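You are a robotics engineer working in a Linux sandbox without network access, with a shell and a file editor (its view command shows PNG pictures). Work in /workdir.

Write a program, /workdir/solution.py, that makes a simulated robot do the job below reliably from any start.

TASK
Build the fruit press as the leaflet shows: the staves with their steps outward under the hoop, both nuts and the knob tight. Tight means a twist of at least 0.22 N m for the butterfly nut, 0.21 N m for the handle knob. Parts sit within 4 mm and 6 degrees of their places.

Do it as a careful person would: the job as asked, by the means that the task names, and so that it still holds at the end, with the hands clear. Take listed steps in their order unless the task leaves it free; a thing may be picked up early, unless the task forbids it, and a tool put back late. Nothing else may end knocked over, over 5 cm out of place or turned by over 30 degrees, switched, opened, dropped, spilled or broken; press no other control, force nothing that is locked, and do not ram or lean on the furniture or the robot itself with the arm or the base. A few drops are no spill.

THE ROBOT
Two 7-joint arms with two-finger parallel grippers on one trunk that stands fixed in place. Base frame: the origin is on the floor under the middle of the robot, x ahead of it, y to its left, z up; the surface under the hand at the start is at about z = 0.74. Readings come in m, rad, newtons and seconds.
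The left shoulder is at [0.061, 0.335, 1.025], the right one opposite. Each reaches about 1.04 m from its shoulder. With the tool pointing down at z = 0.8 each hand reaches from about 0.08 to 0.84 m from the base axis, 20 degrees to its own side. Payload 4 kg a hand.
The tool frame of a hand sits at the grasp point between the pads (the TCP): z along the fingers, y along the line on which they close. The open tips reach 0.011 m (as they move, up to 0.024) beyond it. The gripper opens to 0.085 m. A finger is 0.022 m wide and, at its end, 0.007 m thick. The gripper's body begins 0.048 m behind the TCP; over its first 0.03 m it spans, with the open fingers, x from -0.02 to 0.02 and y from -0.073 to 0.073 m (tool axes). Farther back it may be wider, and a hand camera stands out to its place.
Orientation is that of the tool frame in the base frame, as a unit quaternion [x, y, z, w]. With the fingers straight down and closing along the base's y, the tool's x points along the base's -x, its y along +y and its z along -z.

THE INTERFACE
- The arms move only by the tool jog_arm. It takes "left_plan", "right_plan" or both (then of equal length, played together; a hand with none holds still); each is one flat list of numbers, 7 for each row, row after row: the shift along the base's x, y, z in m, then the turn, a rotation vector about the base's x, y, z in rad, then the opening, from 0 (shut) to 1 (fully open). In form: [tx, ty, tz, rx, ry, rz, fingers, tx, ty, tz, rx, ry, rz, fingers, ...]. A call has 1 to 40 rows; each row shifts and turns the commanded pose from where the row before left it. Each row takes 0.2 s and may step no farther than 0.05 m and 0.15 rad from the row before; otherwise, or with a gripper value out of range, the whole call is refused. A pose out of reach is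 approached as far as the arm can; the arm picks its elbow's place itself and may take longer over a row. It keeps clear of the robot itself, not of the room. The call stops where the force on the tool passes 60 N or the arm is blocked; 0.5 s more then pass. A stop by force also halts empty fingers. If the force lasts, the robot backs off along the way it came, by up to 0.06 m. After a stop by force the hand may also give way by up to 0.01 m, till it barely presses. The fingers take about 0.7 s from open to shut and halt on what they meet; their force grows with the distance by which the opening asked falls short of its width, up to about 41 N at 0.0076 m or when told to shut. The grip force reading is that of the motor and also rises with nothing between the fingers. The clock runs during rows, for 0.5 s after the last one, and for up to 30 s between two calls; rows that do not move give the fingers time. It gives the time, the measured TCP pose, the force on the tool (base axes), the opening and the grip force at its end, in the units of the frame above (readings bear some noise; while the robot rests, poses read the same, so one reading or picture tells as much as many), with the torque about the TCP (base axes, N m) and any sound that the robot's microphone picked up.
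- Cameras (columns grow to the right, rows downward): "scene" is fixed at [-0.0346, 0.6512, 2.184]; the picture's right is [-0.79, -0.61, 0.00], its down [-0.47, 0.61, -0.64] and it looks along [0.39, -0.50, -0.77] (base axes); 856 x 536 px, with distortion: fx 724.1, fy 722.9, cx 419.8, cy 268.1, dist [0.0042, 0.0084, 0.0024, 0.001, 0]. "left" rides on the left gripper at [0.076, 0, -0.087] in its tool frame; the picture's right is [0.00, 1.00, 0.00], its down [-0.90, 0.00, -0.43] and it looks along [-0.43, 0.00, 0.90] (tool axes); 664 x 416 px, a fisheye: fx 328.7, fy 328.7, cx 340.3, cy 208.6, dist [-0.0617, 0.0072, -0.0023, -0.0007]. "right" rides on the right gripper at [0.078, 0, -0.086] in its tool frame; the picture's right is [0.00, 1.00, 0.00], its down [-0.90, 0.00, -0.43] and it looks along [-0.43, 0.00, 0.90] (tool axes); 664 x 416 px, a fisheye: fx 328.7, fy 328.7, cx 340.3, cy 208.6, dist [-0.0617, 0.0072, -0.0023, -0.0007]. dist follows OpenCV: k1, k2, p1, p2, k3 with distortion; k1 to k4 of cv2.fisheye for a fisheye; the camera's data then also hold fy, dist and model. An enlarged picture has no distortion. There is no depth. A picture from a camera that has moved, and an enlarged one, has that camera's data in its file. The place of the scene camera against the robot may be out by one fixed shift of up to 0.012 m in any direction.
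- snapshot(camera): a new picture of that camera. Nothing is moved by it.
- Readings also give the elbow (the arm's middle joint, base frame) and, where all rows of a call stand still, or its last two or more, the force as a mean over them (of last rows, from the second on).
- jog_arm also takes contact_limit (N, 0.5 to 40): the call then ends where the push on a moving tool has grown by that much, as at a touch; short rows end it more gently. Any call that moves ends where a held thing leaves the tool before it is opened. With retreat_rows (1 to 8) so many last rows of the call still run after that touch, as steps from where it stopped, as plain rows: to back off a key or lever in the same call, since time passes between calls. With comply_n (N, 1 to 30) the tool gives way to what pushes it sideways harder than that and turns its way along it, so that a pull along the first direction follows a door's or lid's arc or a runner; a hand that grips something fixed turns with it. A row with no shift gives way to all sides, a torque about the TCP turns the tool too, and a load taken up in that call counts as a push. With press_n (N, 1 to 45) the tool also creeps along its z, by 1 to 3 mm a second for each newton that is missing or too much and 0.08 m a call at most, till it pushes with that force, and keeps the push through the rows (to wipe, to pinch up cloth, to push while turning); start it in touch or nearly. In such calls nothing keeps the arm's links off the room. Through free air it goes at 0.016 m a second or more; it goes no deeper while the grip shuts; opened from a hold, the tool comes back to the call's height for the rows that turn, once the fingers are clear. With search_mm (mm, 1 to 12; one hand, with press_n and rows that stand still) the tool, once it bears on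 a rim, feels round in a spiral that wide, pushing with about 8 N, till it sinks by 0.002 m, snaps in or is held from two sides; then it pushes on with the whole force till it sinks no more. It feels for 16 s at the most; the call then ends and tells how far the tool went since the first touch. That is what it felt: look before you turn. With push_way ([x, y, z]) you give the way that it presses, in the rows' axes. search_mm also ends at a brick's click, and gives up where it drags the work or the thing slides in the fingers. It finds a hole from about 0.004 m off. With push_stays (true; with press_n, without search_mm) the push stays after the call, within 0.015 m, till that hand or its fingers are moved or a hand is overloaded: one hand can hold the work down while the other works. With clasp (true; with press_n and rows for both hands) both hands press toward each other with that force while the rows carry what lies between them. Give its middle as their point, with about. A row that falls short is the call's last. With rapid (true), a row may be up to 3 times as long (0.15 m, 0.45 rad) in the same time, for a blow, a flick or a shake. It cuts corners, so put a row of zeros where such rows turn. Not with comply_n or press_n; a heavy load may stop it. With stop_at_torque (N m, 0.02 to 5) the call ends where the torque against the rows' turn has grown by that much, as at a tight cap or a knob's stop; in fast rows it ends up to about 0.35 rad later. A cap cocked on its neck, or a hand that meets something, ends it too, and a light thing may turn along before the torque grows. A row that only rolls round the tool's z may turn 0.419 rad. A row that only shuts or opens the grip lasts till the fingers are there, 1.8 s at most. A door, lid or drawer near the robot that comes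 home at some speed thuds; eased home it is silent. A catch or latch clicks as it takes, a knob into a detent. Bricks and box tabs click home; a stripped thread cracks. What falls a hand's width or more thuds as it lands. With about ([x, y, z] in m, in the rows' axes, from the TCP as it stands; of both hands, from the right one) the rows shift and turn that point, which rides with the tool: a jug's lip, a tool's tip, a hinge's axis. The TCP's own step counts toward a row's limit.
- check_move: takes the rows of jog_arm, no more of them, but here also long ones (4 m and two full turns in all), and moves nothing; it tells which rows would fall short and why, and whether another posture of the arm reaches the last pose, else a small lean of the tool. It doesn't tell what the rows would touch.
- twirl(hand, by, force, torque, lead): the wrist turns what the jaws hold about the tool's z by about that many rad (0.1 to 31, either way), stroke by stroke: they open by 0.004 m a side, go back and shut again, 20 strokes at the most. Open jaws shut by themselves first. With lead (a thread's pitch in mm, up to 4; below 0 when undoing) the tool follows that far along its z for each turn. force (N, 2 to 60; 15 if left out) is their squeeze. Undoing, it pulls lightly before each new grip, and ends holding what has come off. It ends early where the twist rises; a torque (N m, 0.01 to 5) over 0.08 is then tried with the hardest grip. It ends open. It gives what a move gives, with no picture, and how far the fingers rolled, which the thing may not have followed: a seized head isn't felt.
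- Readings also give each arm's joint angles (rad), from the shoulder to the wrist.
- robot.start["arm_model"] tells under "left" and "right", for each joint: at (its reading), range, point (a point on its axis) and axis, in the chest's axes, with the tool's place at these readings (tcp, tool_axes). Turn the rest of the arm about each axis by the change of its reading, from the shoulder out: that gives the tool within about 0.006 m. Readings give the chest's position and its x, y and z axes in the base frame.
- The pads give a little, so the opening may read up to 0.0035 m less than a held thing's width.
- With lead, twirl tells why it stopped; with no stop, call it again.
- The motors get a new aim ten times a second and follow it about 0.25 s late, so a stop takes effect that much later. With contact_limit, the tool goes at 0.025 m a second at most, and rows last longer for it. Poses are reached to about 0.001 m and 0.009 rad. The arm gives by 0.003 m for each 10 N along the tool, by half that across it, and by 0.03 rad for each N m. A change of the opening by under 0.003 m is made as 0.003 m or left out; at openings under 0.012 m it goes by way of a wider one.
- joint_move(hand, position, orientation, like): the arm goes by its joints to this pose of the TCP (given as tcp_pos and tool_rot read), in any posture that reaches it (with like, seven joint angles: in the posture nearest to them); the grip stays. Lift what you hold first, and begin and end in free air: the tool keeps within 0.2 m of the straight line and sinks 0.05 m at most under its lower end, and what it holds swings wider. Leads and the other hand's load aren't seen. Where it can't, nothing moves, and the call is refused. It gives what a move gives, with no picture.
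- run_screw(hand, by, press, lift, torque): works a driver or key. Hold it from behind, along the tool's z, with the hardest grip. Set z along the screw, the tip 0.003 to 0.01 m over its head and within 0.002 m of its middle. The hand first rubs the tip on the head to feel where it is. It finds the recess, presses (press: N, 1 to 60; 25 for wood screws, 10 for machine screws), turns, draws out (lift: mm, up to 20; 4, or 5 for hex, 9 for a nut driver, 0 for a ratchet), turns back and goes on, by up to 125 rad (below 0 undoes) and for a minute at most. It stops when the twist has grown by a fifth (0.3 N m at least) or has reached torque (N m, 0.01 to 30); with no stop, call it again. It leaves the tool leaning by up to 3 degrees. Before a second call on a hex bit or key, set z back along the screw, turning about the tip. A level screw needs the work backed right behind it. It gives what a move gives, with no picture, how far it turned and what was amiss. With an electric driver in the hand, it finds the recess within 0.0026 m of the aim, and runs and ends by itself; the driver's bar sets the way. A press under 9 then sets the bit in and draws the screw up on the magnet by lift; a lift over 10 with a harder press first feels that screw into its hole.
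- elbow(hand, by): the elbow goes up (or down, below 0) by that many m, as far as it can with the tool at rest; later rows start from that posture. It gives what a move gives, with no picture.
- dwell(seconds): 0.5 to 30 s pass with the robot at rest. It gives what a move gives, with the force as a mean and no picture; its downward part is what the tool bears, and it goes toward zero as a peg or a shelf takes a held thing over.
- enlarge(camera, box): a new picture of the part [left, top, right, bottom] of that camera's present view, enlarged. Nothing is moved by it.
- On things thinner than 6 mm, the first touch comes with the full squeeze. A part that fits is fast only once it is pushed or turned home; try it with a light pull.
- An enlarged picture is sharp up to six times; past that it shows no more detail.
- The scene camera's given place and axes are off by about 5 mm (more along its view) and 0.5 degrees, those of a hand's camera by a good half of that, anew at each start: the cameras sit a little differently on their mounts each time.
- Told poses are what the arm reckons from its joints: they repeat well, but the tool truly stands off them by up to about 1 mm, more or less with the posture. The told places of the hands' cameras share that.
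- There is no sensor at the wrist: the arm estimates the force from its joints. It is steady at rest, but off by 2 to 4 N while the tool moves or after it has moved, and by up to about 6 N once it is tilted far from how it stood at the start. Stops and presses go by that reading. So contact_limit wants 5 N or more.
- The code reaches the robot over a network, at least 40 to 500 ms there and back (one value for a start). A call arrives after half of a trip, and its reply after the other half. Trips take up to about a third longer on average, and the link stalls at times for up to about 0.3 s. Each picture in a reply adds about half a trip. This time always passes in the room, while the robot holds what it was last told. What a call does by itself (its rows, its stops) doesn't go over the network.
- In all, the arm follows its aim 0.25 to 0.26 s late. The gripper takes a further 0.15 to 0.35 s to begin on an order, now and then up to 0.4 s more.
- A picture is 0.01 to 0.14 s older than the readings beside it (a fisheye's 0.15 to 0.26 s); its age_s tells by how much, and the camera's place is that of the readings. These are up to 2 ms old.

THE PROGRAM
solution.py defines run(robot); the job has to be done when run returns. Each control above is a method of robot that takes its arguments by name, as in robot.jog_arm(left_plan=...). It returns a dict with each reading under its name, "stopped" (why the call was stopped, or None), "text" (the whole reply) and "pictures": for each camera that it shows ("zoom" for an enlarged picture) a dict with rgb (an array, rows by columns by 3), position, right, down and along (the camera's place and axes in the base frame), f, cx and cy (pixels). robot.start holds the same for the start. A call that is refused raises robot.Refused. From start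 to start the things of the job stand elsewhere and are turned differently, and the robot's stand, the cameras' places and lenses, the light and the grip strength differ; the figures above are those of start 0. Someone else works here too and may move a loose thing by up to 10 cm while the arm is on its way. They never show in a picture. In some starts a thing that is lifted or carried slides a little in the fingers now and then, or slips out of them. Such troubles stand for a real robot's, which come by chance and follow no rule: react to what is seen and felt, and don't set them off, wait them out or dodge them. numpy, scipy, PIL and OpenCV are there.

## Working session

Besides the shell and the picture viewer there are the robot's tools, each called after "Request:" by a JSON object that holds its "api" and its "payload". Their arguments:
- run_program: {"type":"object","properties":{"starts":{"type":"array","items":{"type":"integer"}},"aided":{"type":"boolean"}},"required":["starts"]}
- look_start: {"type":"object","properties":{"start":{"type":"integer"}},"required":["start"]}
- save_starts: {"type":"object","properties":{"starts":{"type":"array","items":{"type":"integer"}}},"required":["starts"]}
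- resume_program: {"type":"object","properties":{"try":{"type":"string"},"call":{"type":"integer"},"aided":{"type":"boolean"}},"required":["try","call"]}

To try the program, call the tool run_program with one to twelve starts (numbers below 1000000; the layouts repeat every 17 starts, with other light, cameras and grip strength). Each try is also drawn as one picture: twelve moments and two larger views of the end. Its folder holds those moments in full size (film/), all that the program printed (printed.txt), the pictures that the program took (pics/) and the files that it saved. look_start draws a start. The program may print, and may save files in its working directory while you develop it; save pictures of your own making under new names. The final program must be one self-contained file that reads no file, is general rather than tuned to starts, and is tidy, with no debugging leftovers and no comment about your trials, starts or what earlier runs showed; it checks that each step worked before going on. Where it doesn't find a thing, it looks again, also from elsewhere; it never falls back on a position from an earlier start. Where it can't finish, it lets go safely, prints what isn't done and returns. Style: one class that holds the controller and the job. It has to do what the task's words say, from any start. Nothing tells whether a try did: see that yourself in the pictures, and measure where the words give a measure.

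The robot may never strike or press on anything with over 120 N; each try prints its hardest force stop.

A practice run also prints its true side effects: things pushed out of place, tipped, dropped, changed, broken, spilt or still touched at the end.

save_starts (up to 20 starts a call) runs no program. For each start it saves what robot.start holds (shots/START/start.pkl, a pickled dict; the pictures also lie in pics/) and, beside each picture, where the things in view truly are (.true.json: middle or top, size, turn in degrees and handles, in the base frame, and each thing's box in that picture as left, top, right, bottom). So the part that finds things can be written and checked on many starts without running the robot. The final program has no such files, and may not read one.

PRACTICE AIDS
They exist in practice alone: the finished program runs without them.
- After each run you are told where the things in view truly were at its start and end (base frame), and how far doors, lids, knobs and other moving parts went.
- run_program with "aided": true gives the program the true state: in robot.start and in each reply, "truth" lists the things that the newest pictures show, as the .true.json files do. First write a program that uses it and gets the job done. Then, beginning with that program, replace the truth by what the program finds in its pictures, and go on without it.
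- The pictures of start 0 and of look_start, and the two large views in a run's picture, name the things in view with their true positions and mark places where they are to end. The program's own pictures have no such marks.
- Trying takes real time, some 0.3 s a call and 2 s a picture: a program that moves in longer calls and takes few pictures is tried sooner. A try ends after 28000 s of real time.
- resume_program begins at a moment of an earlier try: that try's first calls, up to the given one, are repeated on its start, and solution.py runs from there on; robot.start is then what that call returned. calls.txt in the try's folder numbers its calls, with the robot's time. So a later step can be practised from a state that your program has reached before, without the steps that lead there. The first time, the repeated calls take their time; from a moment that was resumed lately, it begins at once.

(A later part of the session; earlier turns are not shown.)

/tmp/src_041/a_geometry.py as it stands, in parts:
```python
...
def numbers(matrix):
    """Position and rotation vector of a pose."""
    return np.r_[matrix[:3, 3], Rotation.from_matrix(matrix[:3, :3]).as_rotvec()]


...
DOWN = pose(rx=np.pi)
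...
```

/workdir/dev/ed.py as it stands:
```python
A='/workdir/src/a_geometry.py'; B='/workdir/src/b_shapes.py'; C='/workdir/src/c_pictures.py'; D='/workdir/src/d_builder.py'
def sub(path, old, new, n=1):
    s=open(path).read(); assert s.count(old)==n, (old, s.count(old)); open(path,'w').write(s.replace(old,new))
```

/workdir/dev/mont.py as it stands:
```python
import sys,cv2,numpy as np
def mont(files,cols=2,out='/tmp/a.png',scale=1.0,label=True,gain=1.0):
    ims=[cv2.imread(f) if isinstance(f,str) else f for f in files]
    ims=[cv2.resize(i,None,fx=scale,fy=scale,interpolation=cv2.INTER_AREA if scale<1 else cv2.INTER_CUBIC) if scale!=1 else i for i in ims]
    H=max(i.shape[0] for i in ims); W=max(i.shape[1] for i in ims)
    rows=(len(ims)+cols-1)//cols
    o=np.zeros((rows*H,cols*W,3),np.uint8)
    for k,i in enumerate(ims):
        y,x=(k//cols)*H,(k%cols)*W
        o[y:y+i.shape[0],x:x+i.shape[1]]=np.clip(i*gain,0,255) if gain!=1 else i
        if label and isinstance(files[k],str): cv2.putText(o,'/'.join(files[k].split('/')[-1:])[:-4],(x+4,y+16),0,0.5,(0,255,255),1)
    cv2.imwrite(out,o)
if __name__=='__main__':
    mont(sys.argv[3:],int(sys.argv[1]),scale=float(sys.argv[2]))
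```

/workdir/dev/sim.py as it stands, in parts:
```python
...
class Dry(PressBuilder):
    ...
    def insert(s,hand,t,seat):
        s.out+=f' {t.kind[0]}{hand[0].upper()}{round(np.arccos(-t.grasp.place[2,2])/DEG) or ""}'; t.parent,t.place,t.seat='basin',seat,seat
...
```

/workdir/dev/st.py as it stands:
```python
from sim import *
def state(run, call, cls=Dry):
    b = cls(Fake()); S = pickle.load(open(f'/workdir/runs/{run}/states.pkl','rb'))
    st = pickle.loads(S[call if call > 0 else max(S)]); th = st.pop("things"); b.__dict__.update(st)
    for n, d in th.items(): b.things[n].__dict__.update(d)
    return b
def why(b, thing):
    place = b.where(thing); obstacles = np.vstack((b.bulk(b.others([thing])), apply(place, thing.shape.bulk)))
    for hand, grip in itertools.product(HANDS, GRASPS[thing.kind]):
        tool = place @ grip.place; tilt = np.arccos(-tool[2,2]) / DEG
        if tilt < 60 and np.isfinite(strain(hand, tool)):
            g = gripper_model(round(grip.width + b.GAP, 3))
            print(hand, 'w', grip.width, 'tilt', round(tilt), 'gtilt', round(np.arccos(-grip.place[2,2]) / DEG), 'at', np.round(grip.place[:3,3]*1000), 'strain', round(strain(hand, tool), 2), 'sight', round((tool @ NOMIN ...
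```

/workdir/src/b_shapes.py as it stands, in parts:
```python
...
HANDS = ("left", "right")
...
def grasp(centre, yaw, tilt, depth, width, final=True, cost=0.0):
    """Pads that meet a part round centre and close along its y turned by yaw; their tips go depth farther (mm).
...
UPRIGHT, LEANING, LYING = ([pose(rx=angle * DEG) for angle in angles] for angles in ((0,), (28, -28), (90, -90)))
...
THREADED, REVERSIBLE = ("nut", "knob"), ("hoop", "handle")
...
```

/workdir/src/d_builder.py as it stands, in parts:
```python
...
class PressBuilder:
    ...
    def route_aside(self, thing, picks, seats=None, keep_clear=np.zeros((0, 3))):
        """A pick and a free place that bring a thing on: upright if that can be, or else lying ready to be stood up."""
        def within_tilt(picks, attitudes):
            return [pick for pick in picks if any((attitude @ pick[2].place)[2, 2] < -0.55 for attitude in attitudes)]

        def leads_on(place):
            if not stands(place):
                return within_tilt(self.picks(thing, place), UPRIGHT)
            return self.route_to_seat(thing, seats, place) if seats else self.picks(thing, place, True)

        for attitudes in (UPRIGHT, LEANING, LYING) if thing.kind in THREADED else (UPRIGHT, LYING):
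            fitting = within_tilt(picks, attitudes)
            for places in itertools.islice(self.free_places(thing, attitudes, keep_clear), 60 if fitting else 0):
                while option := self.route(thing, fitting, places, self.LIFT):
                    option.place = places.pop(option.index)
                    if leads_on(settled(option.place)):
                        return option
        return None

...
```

View /tmp/a.png

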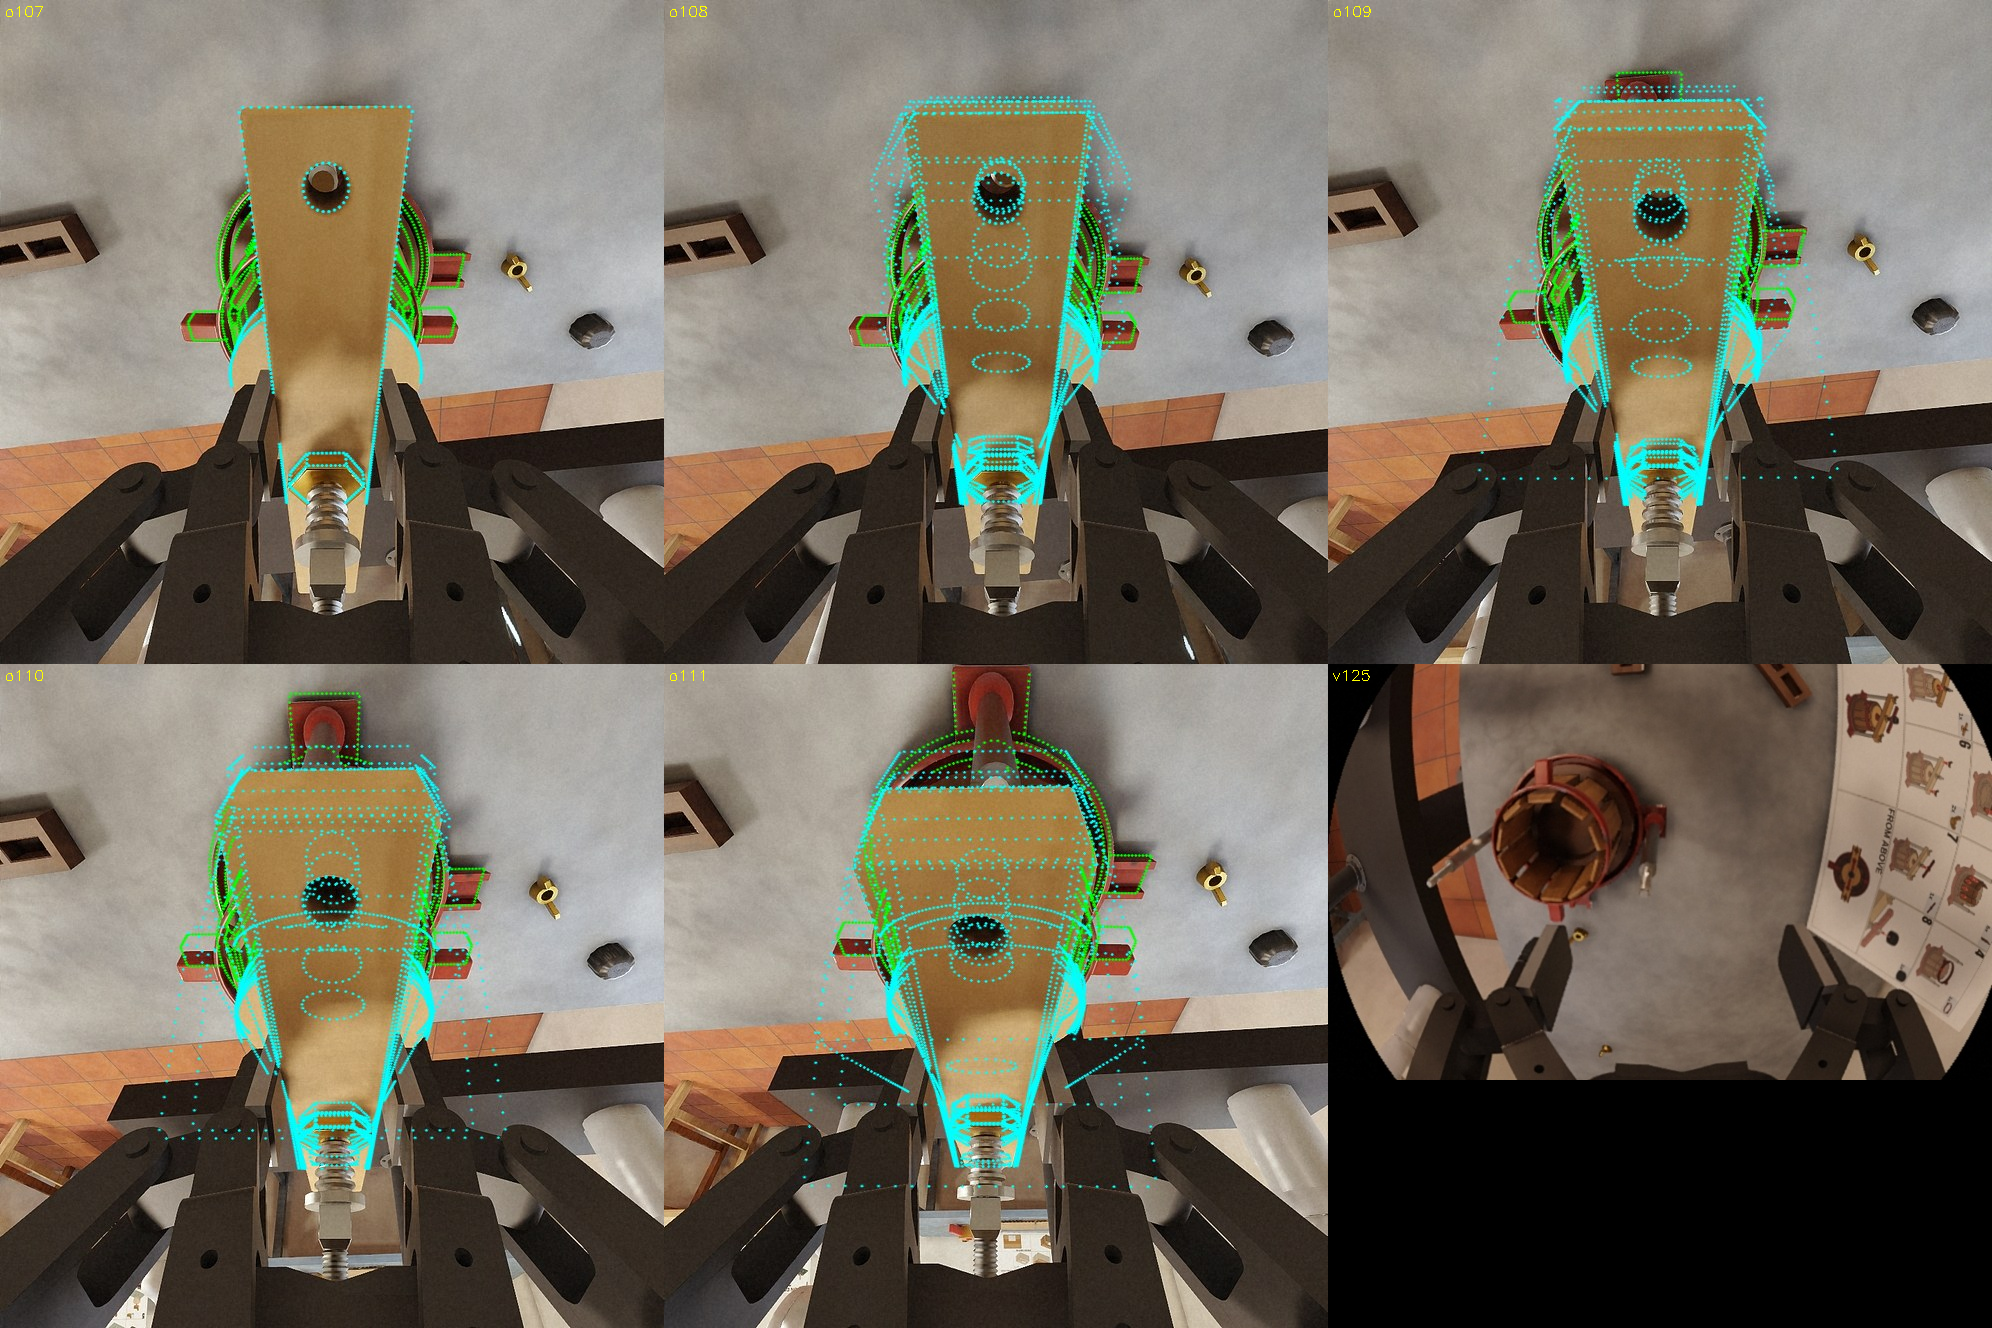

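```bash
cd /workdir/dev; cat > /tmp/e.py <<'E'
import sys; sys.path.insert(0,'/workdir/dev')
from ed import *
sub(D, '''        for attitudes in (UPRIGHT, LEANING, LYING) if thing.kind in THREADED else (UPRIGHT, LYING):
            fitting''','''        leaning = LEANING if thing.kind in THREADED else []
        as_it_hangs = [DOWN @ thing.place] if thing.parent in HANDS else []
        for attitudes in (UPRIGHT, leaning, LYING, as_it_hangs):
            fitting''')
E
python3 /tmp/e.py; cat > m.py <<'E'
from st import *
b=state('043_start89',411)
t=b.things['beam']; print(t.parent, np.round(numbers(t.grasp.place@t.place),3))
t0=time.time()
o=b.route_aside(t,[(0,'right',Record(place=inv(t.place),width=t.grasp.width))])
print(o and (np.round(numbers(o.place),3), o.place[2,2]), time.time()-t0)
E
python3 m.py; time python3 sim.py 2>&1 | tail -20
```

```text
right [ 0.05 -0.    0.01 -0.01 -0.97  0.01]
(array([ 0.51, -0.31,  0.82,  1.1 , -0.65,  1.87]), np.float64(0.4744222400458615)) 0.16908907890319824
The press is built.
7 edge 0.41  <drag [-0.04 -0.01] L0.610 R0.581> sL sL sL sL sL sL sL sL sL sL hR bR6 nL nR hR kR 6.3
The press is built.
8 edge 0.34  <drag [-0.05  0.04] L0.610 R0.482> sL sL sL sL sL sL sL sL sR sR hR bR6 nR nR hR kR 9.0
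The press is built.
9 edge 0.33  sL sL sL sL sL sL sL sL sL sL hR bR6 nR nL hR kR 6.0
The press is built.
10 edge 0.37  <drag [-0.07  0.03] L0.615 R0.614> sL sL sL sL sL sL sL sL sL sL hL bR12 nR nR hR kR 6.2
The press is built.
11 edge 0.33  <drag [-0.14  0.04] L0.573 R0.491> sL sL sL sL sL sL sL sL sL sL hR bR6 nL nR hL kR 7.6
The press is built.
12 edge 0.34  <drag [-0.1  -0.04] L0.576 R0.573> sL sL sL sL sL sL sL sL sL sL hR bR6 nL nL hR kR 6.0
The press is built.
13 edge 0.43  [handle r ->[ 0.52 -0.2 ]] [nut 1 r ->[0.49 0.1 ]] <drag [-0.11 -0.05] L0.607 R0.569> sL sL sL sL sL sL sL sL sL sL hL bR6 nR nR hR kR 7.2
The press is built.
14 edge 0.33  sL sL sL sL sL sL sL sR sR sL hL bR6 nR nR hR kR 6.1
The press is built.
15 edge 0.38  <drag [-0.07 -0.01] L0.604 R0.572> sL sL sL sL sL sL sL sL sL sL hL bR6 nR nR hR kR 6.9
The press is built.
16 edge 0.33  sL sL sL sL sL sL sL sL sL sL hR bR25 nR nR hR kR 7.0
real	1m57.103s
user	2m16.583s
sys	0m0.153s
```

```bash
cd /workdir; cat dev/build.sh; dev/build.sh final; awk 'length>120' solution.py | wc -l; grep -c "debug" solution.py; python3 -m pyflakes solution.py 2>&1 | head; python3 -c "import ast;ast.parse(open('solution.py').read())"; wc -l solution.py; sed -n 1,30p solution.py; cp solution.py /tmp/solution_044.py; rm -rf /tmp/src_044; cp -r src /tmp/src_044
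```

```text
#!/bin/bash
# build.sh [final | extra.py]
cd /workdir
if [ "$1" = final ]; then cat src/[a-z]_*.py | grep -v "self\.debug(" > solution.py; else cat src/[a-z]_*.py dev/debug.py $1 > solution.py; fi
python3 -m py_compile solution.py && wc -l solution.py
1705 solution.py
0
0
python3.13: No module named pyflakes
1705 solution.py
"""Builds the table-top fruit press from its loose parts, in the leaflet's order.

Every part has a small solid model. The hand cameras first find the parts by colour and outline; the
models' edges are then fitted to enlarged pictures before each grasp and before each insertion, so that
the held part and its seat are always measured against each other in one picture.

A pose is a 4x4 matrix. Models are written in mm, everything else is in m, rad and N.
"""
import contextlib
import functools
import itertools
from types import SimpleNamespace as Record

import cv2
import numpy as np
from numpy.linalg import inv, norm
from scipy.spatial import ConvexHull, KDTree
from scipy.spatial.transform import Rotation

MM = 0.001
DEG = np.pi / 180


# ---------------------------------------------------------------- poses

def pose(x=0.0, y=0.0, z=0.0, rx=0.0, ry=0.0, rz=0.0):
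    """The pose with this position and rotation vector."""
    matrix = np.eye(4)
    matrix[:3, :3] = Rotation.from_rotvec((rx, ry, rz)).as_matrix()
    matrix[:3, 3] = x, y, z
```

Request:
{"api": "run_program", "payload": {"starts": [89,95,96,97,98,99,118,119,120,121,122,123]}}

```text
start 89: the program ran to its end; ended at 1523 s after 513 calls; force stops 0; side effects: none; picture: runs/044_start89/film.png
truly, at the start (base frame, m): press basin middle [0.611, 0.045, 0.829], turned -1.0 degrees; stave middle [0.561, 0.411, 0.796], turned 90.0 degrees; stave middle [0.562, 0.375, 0.796], turned 90.0 degrees; stave middle [0.562, 0.339, 0.796], turned 90.0 degrees; stave middle [0.562, 0.303, 0.796], turned 90.0 degrees; stave middle [0.562, 0.267, 0.796], turned 90.0 degrees; stave middle [0.655, 0.353, 0.796], turned 128.0 degrees; stave middle [0.678, 0.325, 0.796], turned 128.0 degrees; stave middle [0.7, 0.297, 0.796], turned 128.0 degrees; stave middle [0.722, 0.269, 0.796], turned 128.0 degrees; stave middle [0.745, 0.24, 0.796], turned 128.0 degrees; hoop middle [0.443, 0.286, 0.748], turned -20.0 degrees; press beam middle [0.621, -0.237, 0.796], turned -80.0 degrees; press handle middle [0.827, -0.183, 0.746], turned 125.0 degrees; butterfly nut middle [0.478, -0.401, 0.75], turned 39.0 degrees; butterfly nut middle [0.477, -0.099, 0.75], turned -151.0 degrees
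truly, at the end (base frame, m): press basin middle [0.5, 0.043, 0.829], turned -9.0 degrees; stave middle [0.464, 0.019, 0.8], turned 135.0 degrees; stave middle [0.494, 0.004, 0.8], turned 172.0 degrees; stave middle [0.448, 0.049, 0.8], turned 100.0 degrees; stave middle [0.528, 0.009, 0.8], turned -153.0 degrees; stave middle [0.552, 0.034, 0.8], turned -117.0 degrees; stave middle [0.477, 0.108, 0.8], turned 27.0 degrees; stave middle [0.557, 0.068, 0.8], turned -81.0 degrees; stave middle [0.542, 0.098, 0.8], turned -45.0 degrees; stave middle [0.511, 0.114, 0.8], turned -9.0 degrees; stave middle [0.453, 0.084, 0.8], turned 63.0 degrees; hoop middle [0.502, 0.059, 0.837], turned -8.0 degrees; press beam middle [0.502, 0.059, 0.896], turned -8.0 degrees; press handle middle [0.502, 0.059, 0.935], turned 176.0 degrees; handle knob middle [0.502, 0.059, 0.951], turned 95.0 degrees; stave block middle [0.562, 0.339, 0.75], turned -90.0 degrees
Setback: the knob is not where it was.
The press is built.

start 95: the program ran to its end; ended at 1414 s after 474 calls; force stops 0; side effects: none; picture: runs/044_start95/film.png
truly, at the start (base frame, m): press basin middle [0.636, -0.042, 0.829], turned -42.0 degrees; stave middle [0.575, 0.373, 0.796], turned 90.0 degrees; stave middle [0.575, 0.337, 0.796], turned 90.0 degrees; stave middle [0.575, 0.301, 0.796], turned 90.0 degrees; stave middle [0.575, 0.265, 0.796], turned 90.0 degrees; stave middle [0.574, 0.229, 0.796], turned 90.0 degrees; stave middle [0.744, 0.34, 0.796], turned 65.0 degrees; stave middle [0.729, 0.307, 0.796], turned 65.0 degrees; stave middle [0.714, 0.274, 0.796], turned 65.0 degrees; stave middle [0.699, 0.242, 0.796], turned 65.0 degrees; stave middle [0.683, 0.209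, 0.796], turned 65.0 degrees; hoop middle [0.454, 0.349, 0.748], turned 163.0 degrees; press beam middle [0.809, -0.333, 0.796], turned 24.0 degrees; press handle middle [0.65, -0.337, 0.746], turned 94.0 degrees; butterfly nut middle [0.417, -0.047, 0.75], turned 57.0 degrees; butterfly nut middle [0.41, -0.275, 0.75], turned -159.0 degrees
truly, at the end (base frame, m): press basin middle [0.57, -0.018, 0.829], turned -48.0 degrees; stave middle [0.534, 0.021, 0.8], turned 59.0 degrees; stave middle [0.63, -0.035, 0.8], turned -120.0 degrees; stave middle [0.637, -0.002, 0.8], turned -84.0 degrees; stave middle [0.56, 0.043, 0.8], turned 24.0 degrees; stave middle [0.623, 0.029, 0.8], turned -48.0 degrees; stave middle [0.594, 0.046, 0.8], turned -12.0 degrees; stave middle [0.541, -0.044, 0.8], turned 132.0 degrees; stave middle [0.57, -0.061, 0.8], turned 168.0 degrees; stave middle [0.527, -0.013, 0.8], turned 96.0 degrees; stave middle [0.604, -0.058, 0.8], turned -156.0 degrees; hoop middle [0.582, -0.009, 0.837], turned 132.0 degrees; press beam middle [0.582, -0.007, 0.896], turned 132.0 degrees; press handle middle [0.582, -0.007, 0.935], turned 131.0 degrees; butterfly nut middle [0.647, -0.081, 0.912], turned 87.0 degrees; butterfly nut middle [0.517, 0.066, 0.912], turned -77.0 degrees
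The press is built.

start 96: the program ran to its end; ended at 1314 s after 467 calls; force stops 0; side effects: none; picture: runs/044_start96/film.png
truly, at the start (base frame, m): press basin middle [0.627, -0.104, 0.829], turned 94.0 degrees; stave middle [0.567, 0.21, 0.796], turned 93.0 degrees; stave middle [0.569, 0.174, 0.796], turned 93.0 degrees; stave middle [0.57, 0.138, 0.796], turned 93.0 degrees; stave middle [0.572, 0.102, 0.796], turned 93.0 degrees; stave middle [0.574, 0.066, 0.796], turned 93.0 degrees; stave middle [0.689, 0.272, 0.796], turned 73.0 degrees; stave middle [0.678, 0.238, 0.796], turned 73.0 degrees; stave middle [0.668, 0.203, 0.796], turned 73.0 degrees; stave middle [0.658, 0.169, 0.796], turned 73.0 degrees; stave middle [0.648, 0.134, 0.796], turned 73.0 degrees; hoop middle [0.432, 0.207, 0.748], turned -82.0 degrees; press beam middle [0.547, -0.454, 0.796], turned 57.0 degrees; press handle middle [0.423, -0.244, 0.746], turned 88.0 degrees; butterfly nut middle [0.38, -0.148, 0.75], turned 168.0 degrees; butterfly nut middle [0.738, -0.333, 0.75], turned -96.0 degrees
truly, at the end (base frame, m): press basin middle [0.495, -0.07, 0.829], turned 94.0 degrees; stave middle [0.5, -0.122, 0.8], turned -158.0 degrees; stave middle [0.493, -0.017, 0.8], turned -14.0 degrees; stave middle [0.522, -0.035, 0.8], turned -50.0 degrees; stave middle [0.535, -0.067, 0.8], turned -86.0 degrees; stave middle [0.526, -0.1, 0.8], turned -122.0 degrees; stave middle [0.437, -0.106, 0.8], turned 130.0 degrees; stave middle [0.466, -0.124, 0.8], turned 166.0 degrees; stave middle [0.424, -0.074, 0.8], turned 94.0 degrees; stave middle [0.432, -0.041, 0.8], turned 58.0 degrees; stave middle [0.459, -0.019, 0.8], turned 22.0 degrees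; hoop middle [0.479, -0.07, 0.837], turned -86.0 degrees; press beam middle [0.479, -0.071, 0.896], turned 94.0 degrees; press handle middle [0.478, -0.071, 0.935], turned 94.0 degrees; butterfly nut middle [0.486, -0.169, 0.912], turned 82.0 degrees; butterfly nut middle [0.472, 0.027, 0.912], turned -69.0 degrees
The press is built.

start 97: the program ran to its end; ended at 1346 s after 474 calls; force stops 0; side effects: none; picture: runs/044_start97/film.png
truly, at the start (base frame, m): press basin middle [0.629, 0.022, 0.829], turned 3.0 degrees; stave middle [0.584, 0.376, 0.796], turned 84.0 degrees; stave middle [0.58, 0.34, 0.796], turned 84.0 degrees; stave middle [0.577, 0.305, 0.796], turned 84.0 degrees; stave middle [0.573, 0.269, 0.796], turned 84.0 degrees; stave middle [0.569, 0.233, 0.796], turned 84.0 degrees; stave middle [0.649, 0.419, 0.796], turned 92.0 degrees; stave middle [0.651, 0.383, 0.796], turned 92.0 degrees; stave middle [0.652, 0.347, 0.796], turned 92.0 degrees; stave middle [0.653, 0.311, 0.796], turned 92.0 degrees; stave middle [0.654, 0.275, 0.796], turned 92.0 degrees; hoop middle [0.422, 0.339, 0.748], turned 134.0 degrees; press beam middle [0.648, -0.247, 0.796], turned -94.0 degrees; press handle middle [0.513, -0.333, 0.746], turned 104.0 degrees; butterfly nut middle [0.405, 0.119, 0.75], turned 96.0 degrees; butterfly nut middle [0.477, -0.138, 0.75], turned -90.0 degrees
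truly, at the end (base frame, m): press basin middle [0.55, -0.024, 0.829], turned -2.0 degrees; stave middle [0.499, 0.011, 0.8], turned 70.0 degrees; stave middle [0.516, -0.052, 0.8], turned 142.0 degrees; stave middle [0.549, -0.063, 0.8], turned 178.0 degrees; stave middle [0.52, 0.038, 0.8], turned 34.0 degrees; stave middle [0.553, 0.047, 0.8], turned -2.0 degrees; stave middle [0.497, -0.023, 0.8], turned 106.0 degrees; stave middle [0.582, -0.054, 0.8], turned -147.0 degrees; stave middle [0.603, -0.027, 0.8], turned -110.0 degrees; stave middle [0.604, 0.007, 0.8], turned -74.0 degrees; stave middle [0.585, 0.035, 0.8], turned -38.0 degrees; hoop middle [0.551, -0.007, 0.837], turned 177.0 degrees; press beam middle [0.551, -0.008, 0.896], turned 178.0 degrees; press handle middle [0.551, -0.009, 0.935], turned 178.0 degrees; butterfly nut middle [0.453, -0.004, 0.912], turned 15.0 degrees; butterfly nut middle [0.649, -0.012, 0.912], turned -91.0 degrees
The press is built.

start 98: the program ran to its end; ended at 1351 s after 492 calls; force stops 0; side effects: none; picture: runs/044_start98/film.png
truly, at the start (base frame, m): press basin middle [0.656, 0.001, 0.829], turned 8.0 degrees; stave middle [0.69, 0.355, 0.796], turned 73.0 degrees; stave middle [0.68, 0.321, 0.796], turned 73.0 degrees; stave middle [0.669, 0.286, 0.796], turned 73.0 degrees; stave middle [0.659, 0.252, 0.796], turned 73.0 degrees; stave middle [0.649, 0.217, 0.796], turned 73.0 degrees; stave middle [0.753, 0.318, 0.796], turned 88.0 degrees; stave middle [0.752, 0.282, 0.796], turned 88.0 degrees; stave middle [0.75, 0.246, 0.796], turned 88.0 degrees; stave middle [0.748, 0.21, 0.796], turned 88.0 degrees; stave middle [0.747, 0.174, 0.796], turned 88.0 degrees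; hoop middle [0.524, 0.303, 0.748], turned -160.0 degrees; press beam middle [0.779, -0.317, 0.796], turned 104.0 degrees; press handle middle [0.477, -0.103, 0.746], turned -113.0 degrees; butterfly nut middle [0.485, 0.034, 0.75], turned 124.0 degrees; butterfly nut middle [0.664, -0.193, 0.75], turned 22.0 degrees
truly, at the end (base frame, m): press basin middle [0.555, -0.048, 0.829], turned 1.0 degrees; stave middle [0.523, -0.079, 0.8], turned 145.0 degrees; stave middle [0.502, -0.051, 0.8], turned 109.0 degrees; stave middle [0.556, -0.088, 0.8], turned -179.0 degrees; stave middle [0.589, -0.077, 0.8], turned -142.0 degrees; stave middle [0.608, -0.049, 0.8], turned -107.0 degrees; stave middle [0.521, 0.011, 0.8], turned 37.0 degrees; stave middle [0.501, -0.017, 0.8], turned 73.0 degrees; stave middle [0.607, -0.015, 0.8], turned -71.0 degrees; stave middle [0.554, 0.022, 0.8], turned 1.0 degrees; stave middle [0.587, 0.013, 0.8], turned -35.0 degrees; hoop middle [0.554, -0.034, 0.837], turned -179.0 degrees; press beam middle [0.555, -0.033, 0.896], turned 1.0 degrees; press handle middle [0.555, -0.033, 0.935], turned -179.0 degrees; butterfly nut middle [0.653, -0.031, 0.912], turned 92.0 degrees; butterfly nut middle [0.457, -0.035, 0.912], turned 93.0 degrees
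The press is built.

start 99: the program ran to its end; ended at 1588 s after 534 calls; force stops 0; side effects: none; picture: runs/044_start99/film.png
truly, at the start (base frame, m): press basin middle [0.446, -0.074, 0.829], turned 128.0 degrees; stave middle [0.516, 0.259, 0.796], turned 68.0 degrees; stave middle [0.502, 0.225, 0.796], turned 68.0 degrees; stave middle [0.488, 0.192, 0.796], turned 68.0 degrees; stave middle [0.475, 0.159, 0.796], turned 68.0 degrees; stave middle [0.461, 0.125, 0.796], turned 68.0 degrees; stave middle [0.595, 0.284, 0.796], turned 90.0 degrees; stave middle [0.595, 0.248, 0.796], turned 90.0 degrees; stave middle [0.595, 0.212, 0.796], turned 90.0 degrees; stave middle [0.595, 0.176, 0.796], turned 90.0 degrees; stave middle [0.594, 0.14, 0.796], turned 90.0 degrees; hoop middle [0.714, 0.006, 0.748], turned -169.0 degrees; press beam middle [0.717, -0.305, 0.796], turned 98.0 degrees; press handle middle [0.541, -0.369, 0.746], turned -65.0 degrees; butterfly nut middle [0.394, -0.311, 0.75], turned 158.0 degrees; butterfly nut middle [0.635, -0.149, 0.75], turned -12.0 degrees
truly, at the end (base frame, m): press basin middle [0.446, -0.074, 0.829], turned 128.0 degrees; stave middle [0.39, -0.118, 0.8], turned 128.0 degrees; stave middle [0.378, -0.085, 0.8], turned 92.0 degrees; stave middle [0.415, -0.031, 0.8], turned 20.0 degrees; stave middle [0.48, -0.115, 0.8], turned -124.0 degrees; stave middle [0.489, -0.082, 0.8], turned -88.0 degrees; stave middle [0.419, -0.137, 0.8], turned 164.0 degrees; stave middle [0.453, -0.136, 0.8], turned -160.0 degrees; stave middle [0.388, -0.052, 0.8], turned 56.0 degrees; stave middle [0.45, -0.03, 0.8], turned -17.0 degrees; stave middle [0.478, -0.05, 0.8], turned -52.0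 degrees; hoop middle [0.434, -0.084, 0.837], turned -53.0 degrees; press beam middle [0.434, -0.084, 0.896], turned 127.0 degrees; press handle middle [0.435, -0.084, 0.935], turned -53.0 degrees; butterfly nut middle [0.494, -0.161, 0.912], turned 76.0 degrees; butterfly nut middle [0.374, -0.006, 0.912], turned -73.0 degrees
Setback: the stave 3 left the fingers.
The press is built.

start 118: the program ran to its end; ended at 1467 s after 487 calls; force stops 0; side effects: none; picture: runs/044_start118/film.png
truly, at the start (base frame, m): press basin middle [0.455, -0.052, 0.829], turned 83.0 degrees; stave middle [0.584, 0.294, 0.796], turned 89.0 degrees; stave middle [0.584, 0.258, 0.796], turned 89.0 degrees; stave middle [0.583, 0.222, 0.796], turned 89.0 degrees; stave middle [0.583, 0.186, 0.796], turned 89.0 degrees; stave middle [0.582, 0.15, 0.796], turned 89.0 degrees; stave middle [0.669, 0.253, 0.796], turned 87.0 degrees; stave middle [0.667, 0.217, 0.796], turned 87.0 degrees; stave middle [0.665, 0.181, 0.796], turned 87.0 degrees; stave middle [0.663, 0.145, 0.796], turned 87.0 degrees; stave middle [0.661, 0.109, 0.796], turned 87.0 degrees; hoop middle [0.437, 0.2, 0.748], turned 114.0 degrees; press beam middle [0.729, -0.364, 0.796], turned -160.0 degrees; press handle middle [0.518, -0.326, 0.746], turned -94.0 degrees; butterfly nut middle [0.702, -0.045, 0.75], turned 137.0 degrees; butterfly nut middle [0.46, -0.246, 0.75], turned 104.0 degrees
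truly, at the end (base frame, m): press basin middle [0.455, -0.053, 0.829], turned 82.0 degrees; stave middle [0.391, -0.077, 0.8], turned 118.0 degrees; stave middle [0.385, -0.043, 0.8], turned 82.0 degrees; stave middle [0.48, -0.089, 0.8], turned -134.0 degrees; stave middle [0.463, 0.0, 0.8], turned -26.0 degrees; stave middle [0.399, -0.013, 0.8], turned 46.0 degrees; stave middle [0.415, -0.1, 0.8], turned 154.0 degrees; stave middle [0.45, -0.105, 0.8], turned -170.0 degrees; stave middle [0.495, -0.058, 0.8], turned -98.0 degrees; stave middle [0.489, -0.024, 0.8], turned -62.0 degrees; stave middle [0.429, 0.004, 0.8], turned 11.0 degrees; hoop middle [0.44, -0.05, 0.837], turned 82.0 degrees; press beam middle [0.44, -0.051, 0.896], turned 82.0 degrees; press handle middle [0.439, -0.05, 0.935], turned -98.0 degrees; butterfly nut middle [0.427, -0.148, 0.912], turned 83.0 degrees; butterfly nut middle [0.452, 0.047, 0.912], turned 100.0 degrees
Setback: the handle left the fingers.
The press is built.

start 119: the program ran to its end; ended at 1836 s after 667 calls; force stops 0; side effects: none; picture: runs/044_start119/film.png
truly, at the start (base frame, m): press basin middle [0.688, -0.178, 0.829], turned 15.0 degrees; stave middle [0.64, 0.198, 0.796], turned 92.0 degrees; stave middle [0.641, 0.162, 0.796], turned 92.0 degrees; stave middle [0.643, 0.126, 0.796], turned 92.0 degrees; stave middle [0.644, 0.09, 0.796], turned 92.0 degrees; stave middle [0.645, 0.054, 0.796], turned 92.0 degrees; stave middle [0.759, 0.131, 0.796], turned 68.0 degrees; stave middle [0.746, 0.097, 0.796], turned 68.0 degrees; stave middle [0.732, 0.064, 0.796], turned 68.0 degrees; stave middle [0.719, 0.031, 0.796], turned 68.0 degrees; stave middle [0.705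, -0.003, 0.796], turned 68.0 degrees; hoop middle [0.491, 0.076, 0.748], turned 110.0 degrees; press beam middle [0.738, -0.487, 0.796], turned 110.0 degrees; press handle middle [0.547, -0.416, 0.746], turned 138.0 degrees; butterfly nut middle [0.503, -0.245, 0.75], turned -18.0 degrees; butterfly nut middle [0.604, -0.573, 0.75], turned -132.0 degrees
truly, at the end (base frame, m): press basin middle [0.517, -0.099, 0.829], turned 19.0 degrees; stave middle [0.456, -0.086, 0.8], turned 91.0 degrees; stave middle [0.467, -0.118, 0.8], turned 127.0 degrees; stave middle [0.495, -0.138, 0.8], turned 163.0 degrees; stave middle [0.53, -0.137, 0.8], turned -161.0 degrees; stave middle [0.556, -0.051, 0.8], turned -53.0 degrees; stave middle [0.567, -0.084, 0.8], turned -89.0 degrees; stave middle [0.528, -0.031, 0.8], turned -17.0 degrees; stave middle [0.557, -0.116, 0.8], turned -125.0 degrees; stave middle [0.494, -0.032, 0.8], turned 19.0 degrees; stave middle [0.466, -0.053, 0.8], turned 55.0 degrees; hoop middle [0.512, -0.085, 0.837], turned 19.0 degrees; press beam middle [0.512, -0.085, 0.896], turned 19.0 degrees; press handle middle [0.512, -0.085, 0.935], turned -161.0 degrees; butterfly nut middle [0.419, -0.117, 0.912], turned -83.0 degrees; handle knob middle [0.512, -0.085, 0.951], turned -85.0 degrees
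Setback: the hoop left the fingers.
Setback: the stave 8 left the fingers.
The press is built.

start 120: the program ran to its end; ended at 1561 s after 516 calls; force stops 0; side effects: none; picture: runs/044_start120/film.png
truly, at the start (base frame, m): press basin middle [0.677, -0.136, 0.829], turned -8.0 degrees; stave middle [0.614, 0.176, 0.796], turned 94.0 degrees; stave middle [0.617, 0.14, 0.796], turned 94.0 degrees; stave middle [0.619, 0.105, 0.796], turned 94.0 degrees; stave middle [0.621, 0.069, 0.796], turned 94.0 degrees; stave middle [0.624, 0.033, 0.796], turned 94.0 degrees; stave middle [0.713, 0.171, 0.796], turned 113.0 degrees; stave middle [0.727, 0.138, 0.796], turned 113.0 degrees; stave middle [0.741, 0.104, 0.796], turned 113.0 degrees; stave middle [0.755, 0.071, 0.796], turned 113.0 degrees; stave middle [0.769, 0.038, 0.796], turned 113.0 degrees; hoop middle [0.484, 0.174, 0.748], turned -150.0 degrees; press beam middle [0.718, -0.392, 0.796], turned 89.0 degrees; press handle middle [0.502, -0.171, 0.746], turned 82.0 degrees; butterfly nut middle [0.425, -0.342, 0.75], turned 77.0 degrees; butterfly nut middle [0.534, -0.443, 0.75], turned -80.0 degrees
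truly, at the end (base frame, m): press basin middle [0.533, -0.086, 0.829], turned 2.0 degrees; stave middle [0.502, -0.116, 0.8], turned 146.0 degrees; stave middle [0.481, -0.089, 0.8], turned 110.0 degrees; stave middle [0.535, -0.126, 0.8], turned -178.0 degrees; stave middle [0.586, -0.086, 0.8], turned -106.0 degrees; stave middle [0.567, -0.115, 0.8], turned -142.0 degrees; stave middle [0.585, -0.052, 0.8], turned -70.0 degrees; stave middle [0.48, -0.056, 0.8], turned 74.0 degrees; hoop middle [0.534, -0.071, 0.837], turned -179.0 degrees; press beam middle [0.533, -0.071, 0.896], turned -178.0 degrees; press handle middle [0.533, -0.071, 0.935], turned 1.0 degrees; butterfly nut middle [0.631, -0.068, 0.912], turned 89.0 degrees; handle knob middle [0.533, -0.071, 0.951], turned 112.0 degrees
The press is built.

start 121: the program ran to its end; ended at 1458 s after 503 calls; force stops 0; side effects: none; picture: runs/044_start121/film.png
truly, at the start (base frame, m): press basin middle [0.61, -0.085, 0.829], turned 161.0 degrees; stave middle [0.642, 0.247, 0.796], turned 83.0 degrees; stave middle [0.638, 0.211, 0.796], turned 83.0 degrees; stave middle [0.634, 0.175, 0.796], turned 83.0 degrees; stave middle [0.629, 0.14, 0.796], turned 83.0 degrees; stave middle [0.625, 0.104, 0.796], turned 83.0 degrees; stave middle [0.726, 0.242, 0.796], turned 93.0 degrees; stave middle [0.728, 0.206, 0.796], turned 93.0 degrees; stave middle [0.73, 0.17, 0.796], turned 93.0 degrees; stave middle [0.732, 0.134, 0.796], turned 93.0 degrees; stave middle [0.734, 0.098, 0.796], turned 93.0 degrees; hoop middle [0.496, 0.15, 0.748], turned -93.0 degrees; press beam middle [0.717, -0.399, 0.796], turned -101.0 degrees; press handle middle [0.55, -0.433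, 0.746], turned 140.0 degrees; butterfly nut middle [0.435, -0.468, 0.75], turned -147.0 degrees; butterfly nut middle [0.43, -0.113, 0.75], turned 34.0 degrees
truly, at the end (base frame, m): press basin middle [0.56, -0.03, 0.829], turned 165.0 degrees; stave middle [0.509, -0.015, 0.8], turned 57.0 degrees; stave middle [0.536, 0.007, 0.8], turned 21.0 degrees; stave middle [0.611, -0.041, 0.8], turned -86.0 degrees; stave middle [0.57, 0.009, 0.8], turned -15.0 degrees; stave middle [0.599, -0.009, 0.8], turned -50.0 degrees; stave middle [0.603, -0.074, 0.8], turned -123.0 degrees; stave middle [0.577, -0.096, 0.8], turned -158.0 degrees; stave middle [0.501, -0.048, 0.8], turned 94.0 degrees; stave middle [0.542, -0.098, 0.8], turned 166.0 degrees; stave middle [0.513, -0.08, 0.8], turned 130.0 degrees; hoop middle [0.556, -0.046, 0.837], turned 165.0 degrees; press beam middle [0.555, -0.044, 0.896], turned 165.0 degrees; press handle middle [0.556, -0.044, 0.935], turned 165.0 degrees; butterfly nut middle [0.461, -0.02, 0.912], turned -76.0 degrees; butterfly nut middle [0.651, -0.069, 0.912], turned -90.0 degrees
Setback: the knob is not where it was.
The press is built.

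start 122: the program ran to its end; ended at 1400 s after 480 calls; force stops 0; side effects: none; picture: runs/044_start122/film.png
truly, at the start (base frame, m): press basin middle [0.633, -0.13, 0.829], turned 101.0 degrees; stave middle [0.581, 0.186, 0.796], turned 88.0 degrees; stave middle [0.58, 0.15, 0.796], turned 88.0 degrees; stave middle [0.579, 0.114, 0.796], turned 88.0 degrees; stave middle [0.577, 0.078, 0.796], turned 88.0 degrees; stave middle [0.576, 0.042, 0.796], turned 88.0 degrees; stave middle [0.648, 0.209, 0.796], turned 122.0 degrees; stave middle [0.667, 0.179, 0.796], turned 122.0 degrees; stave middle [0.686, 0.149, 0.796], turned 122.0 degrees; stave middle [0.705, 0.118, 0.796], turned 122.0 degrees; stave middle [0.725, 0.088, 0.796], turned 122.0 degrees; hoop middle [0.444, 0.144, 0.748], turned -90.0 degrees; press beam middle [0.603, -0.445, 0.796], turned 102.0 degrees; press handle middle [0.438, -0.482, 0.746], turned 22.0 degrees; butterfly nut middle [0.434, -0.402, 0.75], turned -76.0 degrees; butterfly nut middle [0.373, -0.085, 0.75], turned -63.0 degrees
truly, at the end (base frame, m): press basin middle [0.511, -0.101, 0.829], turned 101.0 degrees; stave middle [0.49, -0.159, 0.8], turned 174.0 degrees; stave middle [0.446, -0.08, 0.8], turned 65.0 degrees; stave middle [0.469, -0.055, 0.8], turned 29.0 degrees; stave middle [0.551, -0.093, 0.8], turned -79.0 degrees; stave middle [0.503, -0.048, 0.8], turned -7.0 degrees; stave middle [0.523, -0.152, 0.8], turned -151.0 degrees; stave middle [0.547, -0.127, 0.8], turned -115.0 degrees; stave middle [0.534, -0.063, 0.8], turned -43.0 degrees; stave middle [0.442, -0.115, 0.8], turned 101.0 degrees; stave middle [0.459, -0.144, 0.8], turned 137.0 degrees;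 hoop middle [0.496, -0.103, 0.837], turned -79.0 degrees; press beam middle [0.496, -0.104, 0.896], turned -79.0 degrees; press handle middle [0.496, -0.103, 0.935], turned 101.0 degrees; butterfly nut middle [0.515, -0.2, 0.912], turned -108.0 degrees; butterfly nut middle [0.477, -0.007, 0.912], turned 103.0 degrees
The press is built.

start 123: the program ran to its end; ended at 1306 s after 466 calls; force stops 0; side effects: none; picture: runs/044_start123/film.png
truly, at the start (base frame, m): press basin middle [0.611, 0.045, 0.829], turned -1.0 degrees; stave middle [0.561, 0.411, 0.796], turned 90.0 degrees; stave middle [0.562, 0.375, 0.796], turned 90.0 degrees; stave middle [0.562, 0.339, 0.796], turned 90.0 degrees; stave middle [0.562, 0.303, 0.796], turned 90.0 degrees; stave middle [0.562, 0.267, 0.796], turned 90.0 degrees; stave middle [0.655, 0.353, 0.796], turned 128.0 degrees; stave middle [0.678, 0.325, 0.796], turned 128.0 degrees; stave middle [0.7, 0.297, 0.796], turned 128.0 degrees; stave middle [0.722, 0.269, 0.796], turned 128.0 degrees; stave middle [0.745, 0.24, 0.796], turned 128.0 degrees; hoop middle [0.443, 0.286, 0.748], turned -20.0 degrees; press beam middle [0.621, -0.237, 0.796], turned -80.0 degrees; press handle middle [0.827, -0.183, 0.746], turned 125.0 degrees; butterfly nut middle [0.478, -0.401, 0.75], turned 39.0 degrees; butterfly nut middle [0.477, -0.099, 0.75], turned -151.0 degrees
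truly, at the end (base frame, m): press basin middle [0.5, 0.041, 0.829], turned -9.0 degrees; stave middle [0.464, 0.017, 0.8], turned 135.0 degrees; stave middle [0.494, 0.002, 0.8], turned 171.0 degrees; stave middle [0.448, 0.048, 0.8], turned 99.0 degrees; stave middle [0.528, 0.007, 0.8], turned -153.0 degrees; stave middle [0.552, 0.032, 0.8], turned -117.0 degrees; stave middle [0.477, 0.106, 0.8], turned 27.0 degrees; stave middle [0.557, 0.066, 0.8], turned -81.0 degrees; stave middle [0.511, 0.112, 0.8], turned -9.0 degrees; stave middle [0.542, 0.096, 0.8], turned -45.0 degrees; stave middle [0.453, 0.082, 0.8], turned 63.0 degrees; hoop middle [0.503, 0.057, 0.837], turned -9.0 degrees; press beam middle [0.502, 0.057, 0.896], turned -9.0 degrees; press handle middle [0.502, 0.057, 0.935], turned 171.0 degrees; butterfly nut middle [0.406, 0.071, 0.912], turned 112.0 degrees; butterfly nut middle [0.599, 0.042, 0.912], turned -143.0 degrees
The press is built.
```

```bash
cd /workdir; cat dev/fin.py; python3 -c "
from PIL import Image
print(Image.open('runs/044_start89/film.png').size)"; ls runs/044_start89 runs/044_start89/pics | head -20; tail -12 runs/044_start89/calls.txt | cut -c1-250
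```

```text
"""offline access to the pictures of final-build runs"""
from sim import *
import json,glob
class T(PressBuilder):
    def debug(s,*a): pass
def raw(d,n):
    f=glob.glob(f'{d}/pics/{n:03d}_*.png')[0]; p=json.load(open(f[:-3]+'json')); p['rgb']=cv2.imread(f)[:,:,::-1].copy(); return p
def fview(d,n,mount,width):
    p=raw(d,n); v=make_view(p,mount,width); v.rgb=p['rgb']; return v
def mounts(d):
    ns=sorted(int(f.split('/')[-1][:3]) for f in glob.glob(d+'/pics/???_zoom.png'))[:6]
    b=T(Fake()); it=iter(ns)
    def picture(hand,points=None):
        v=fview(d,next(it),b.mount[hand],FULL_WIDTH); b.tool[hand]=v.tool; return v
    b.picture=picture
    for h in HANDS: b.calibrate(h)
    return b.mount
(1280, 1000)
runs/044_start89:
calls.txt
film
film.png
pics
printed.txt
solution.py

runs/044_start89/pics:
000_left.json
000_left.png
000_right.json
000_right.png
000_scene.json
000_scene.png
007_zoom.json
007_zoom.png
008_zoom.json
008_zoom.png
009_zoom.json
502 1491.6 s jog_arm
503 1491.9 s enlarge
504 1495.1 s jog_arm
505 1496.7 s jog_arm
506 1509.5 s twirl
507 1510.7 s jog_arm
508 1511.0 s enlarge
509 1513.0 s jog_arm
510 1519.5 s jog_arm
511 1520.7 s jog_arm
512 1522.1 s jog_arm
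513 1523.3 s jog_arm
```

View /workdir/runs/044_start89/film.png

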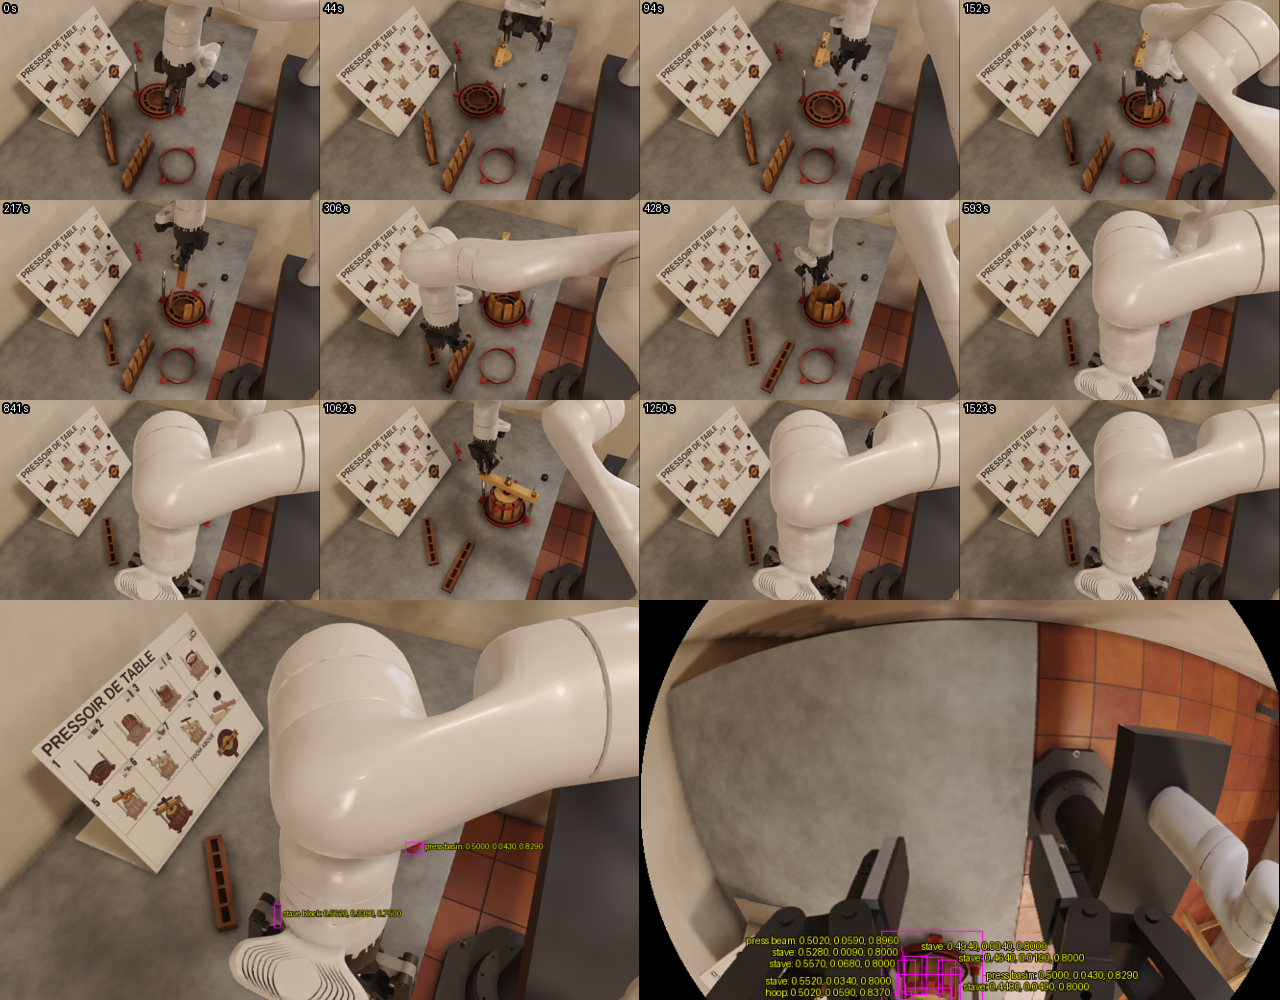

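```bash
cd /workdir; fs=""; for s in 89 95 96 97 98 99 118 119 120 121 122 123; do f=$(ls runs/044_start$s/pics/*_zoom.png | tail -1); cp $f /tmp/k$s.png; fs="$fs /tmp/k$s.png"; done; python3 dev/mont.py 6 0.5 $fs; for s in 89 95 96 97 98 99 118 119 120 121 122 123; do echo -n "$s: "; grep -c twirl runs/044_start$s/calls.txt; done
```

```text
89: 21
95: 21
96: 21
97: 22
98: 21
99: 31
118: 21
119: 29
120: 29
121: 21
122: 21
123: 21
```

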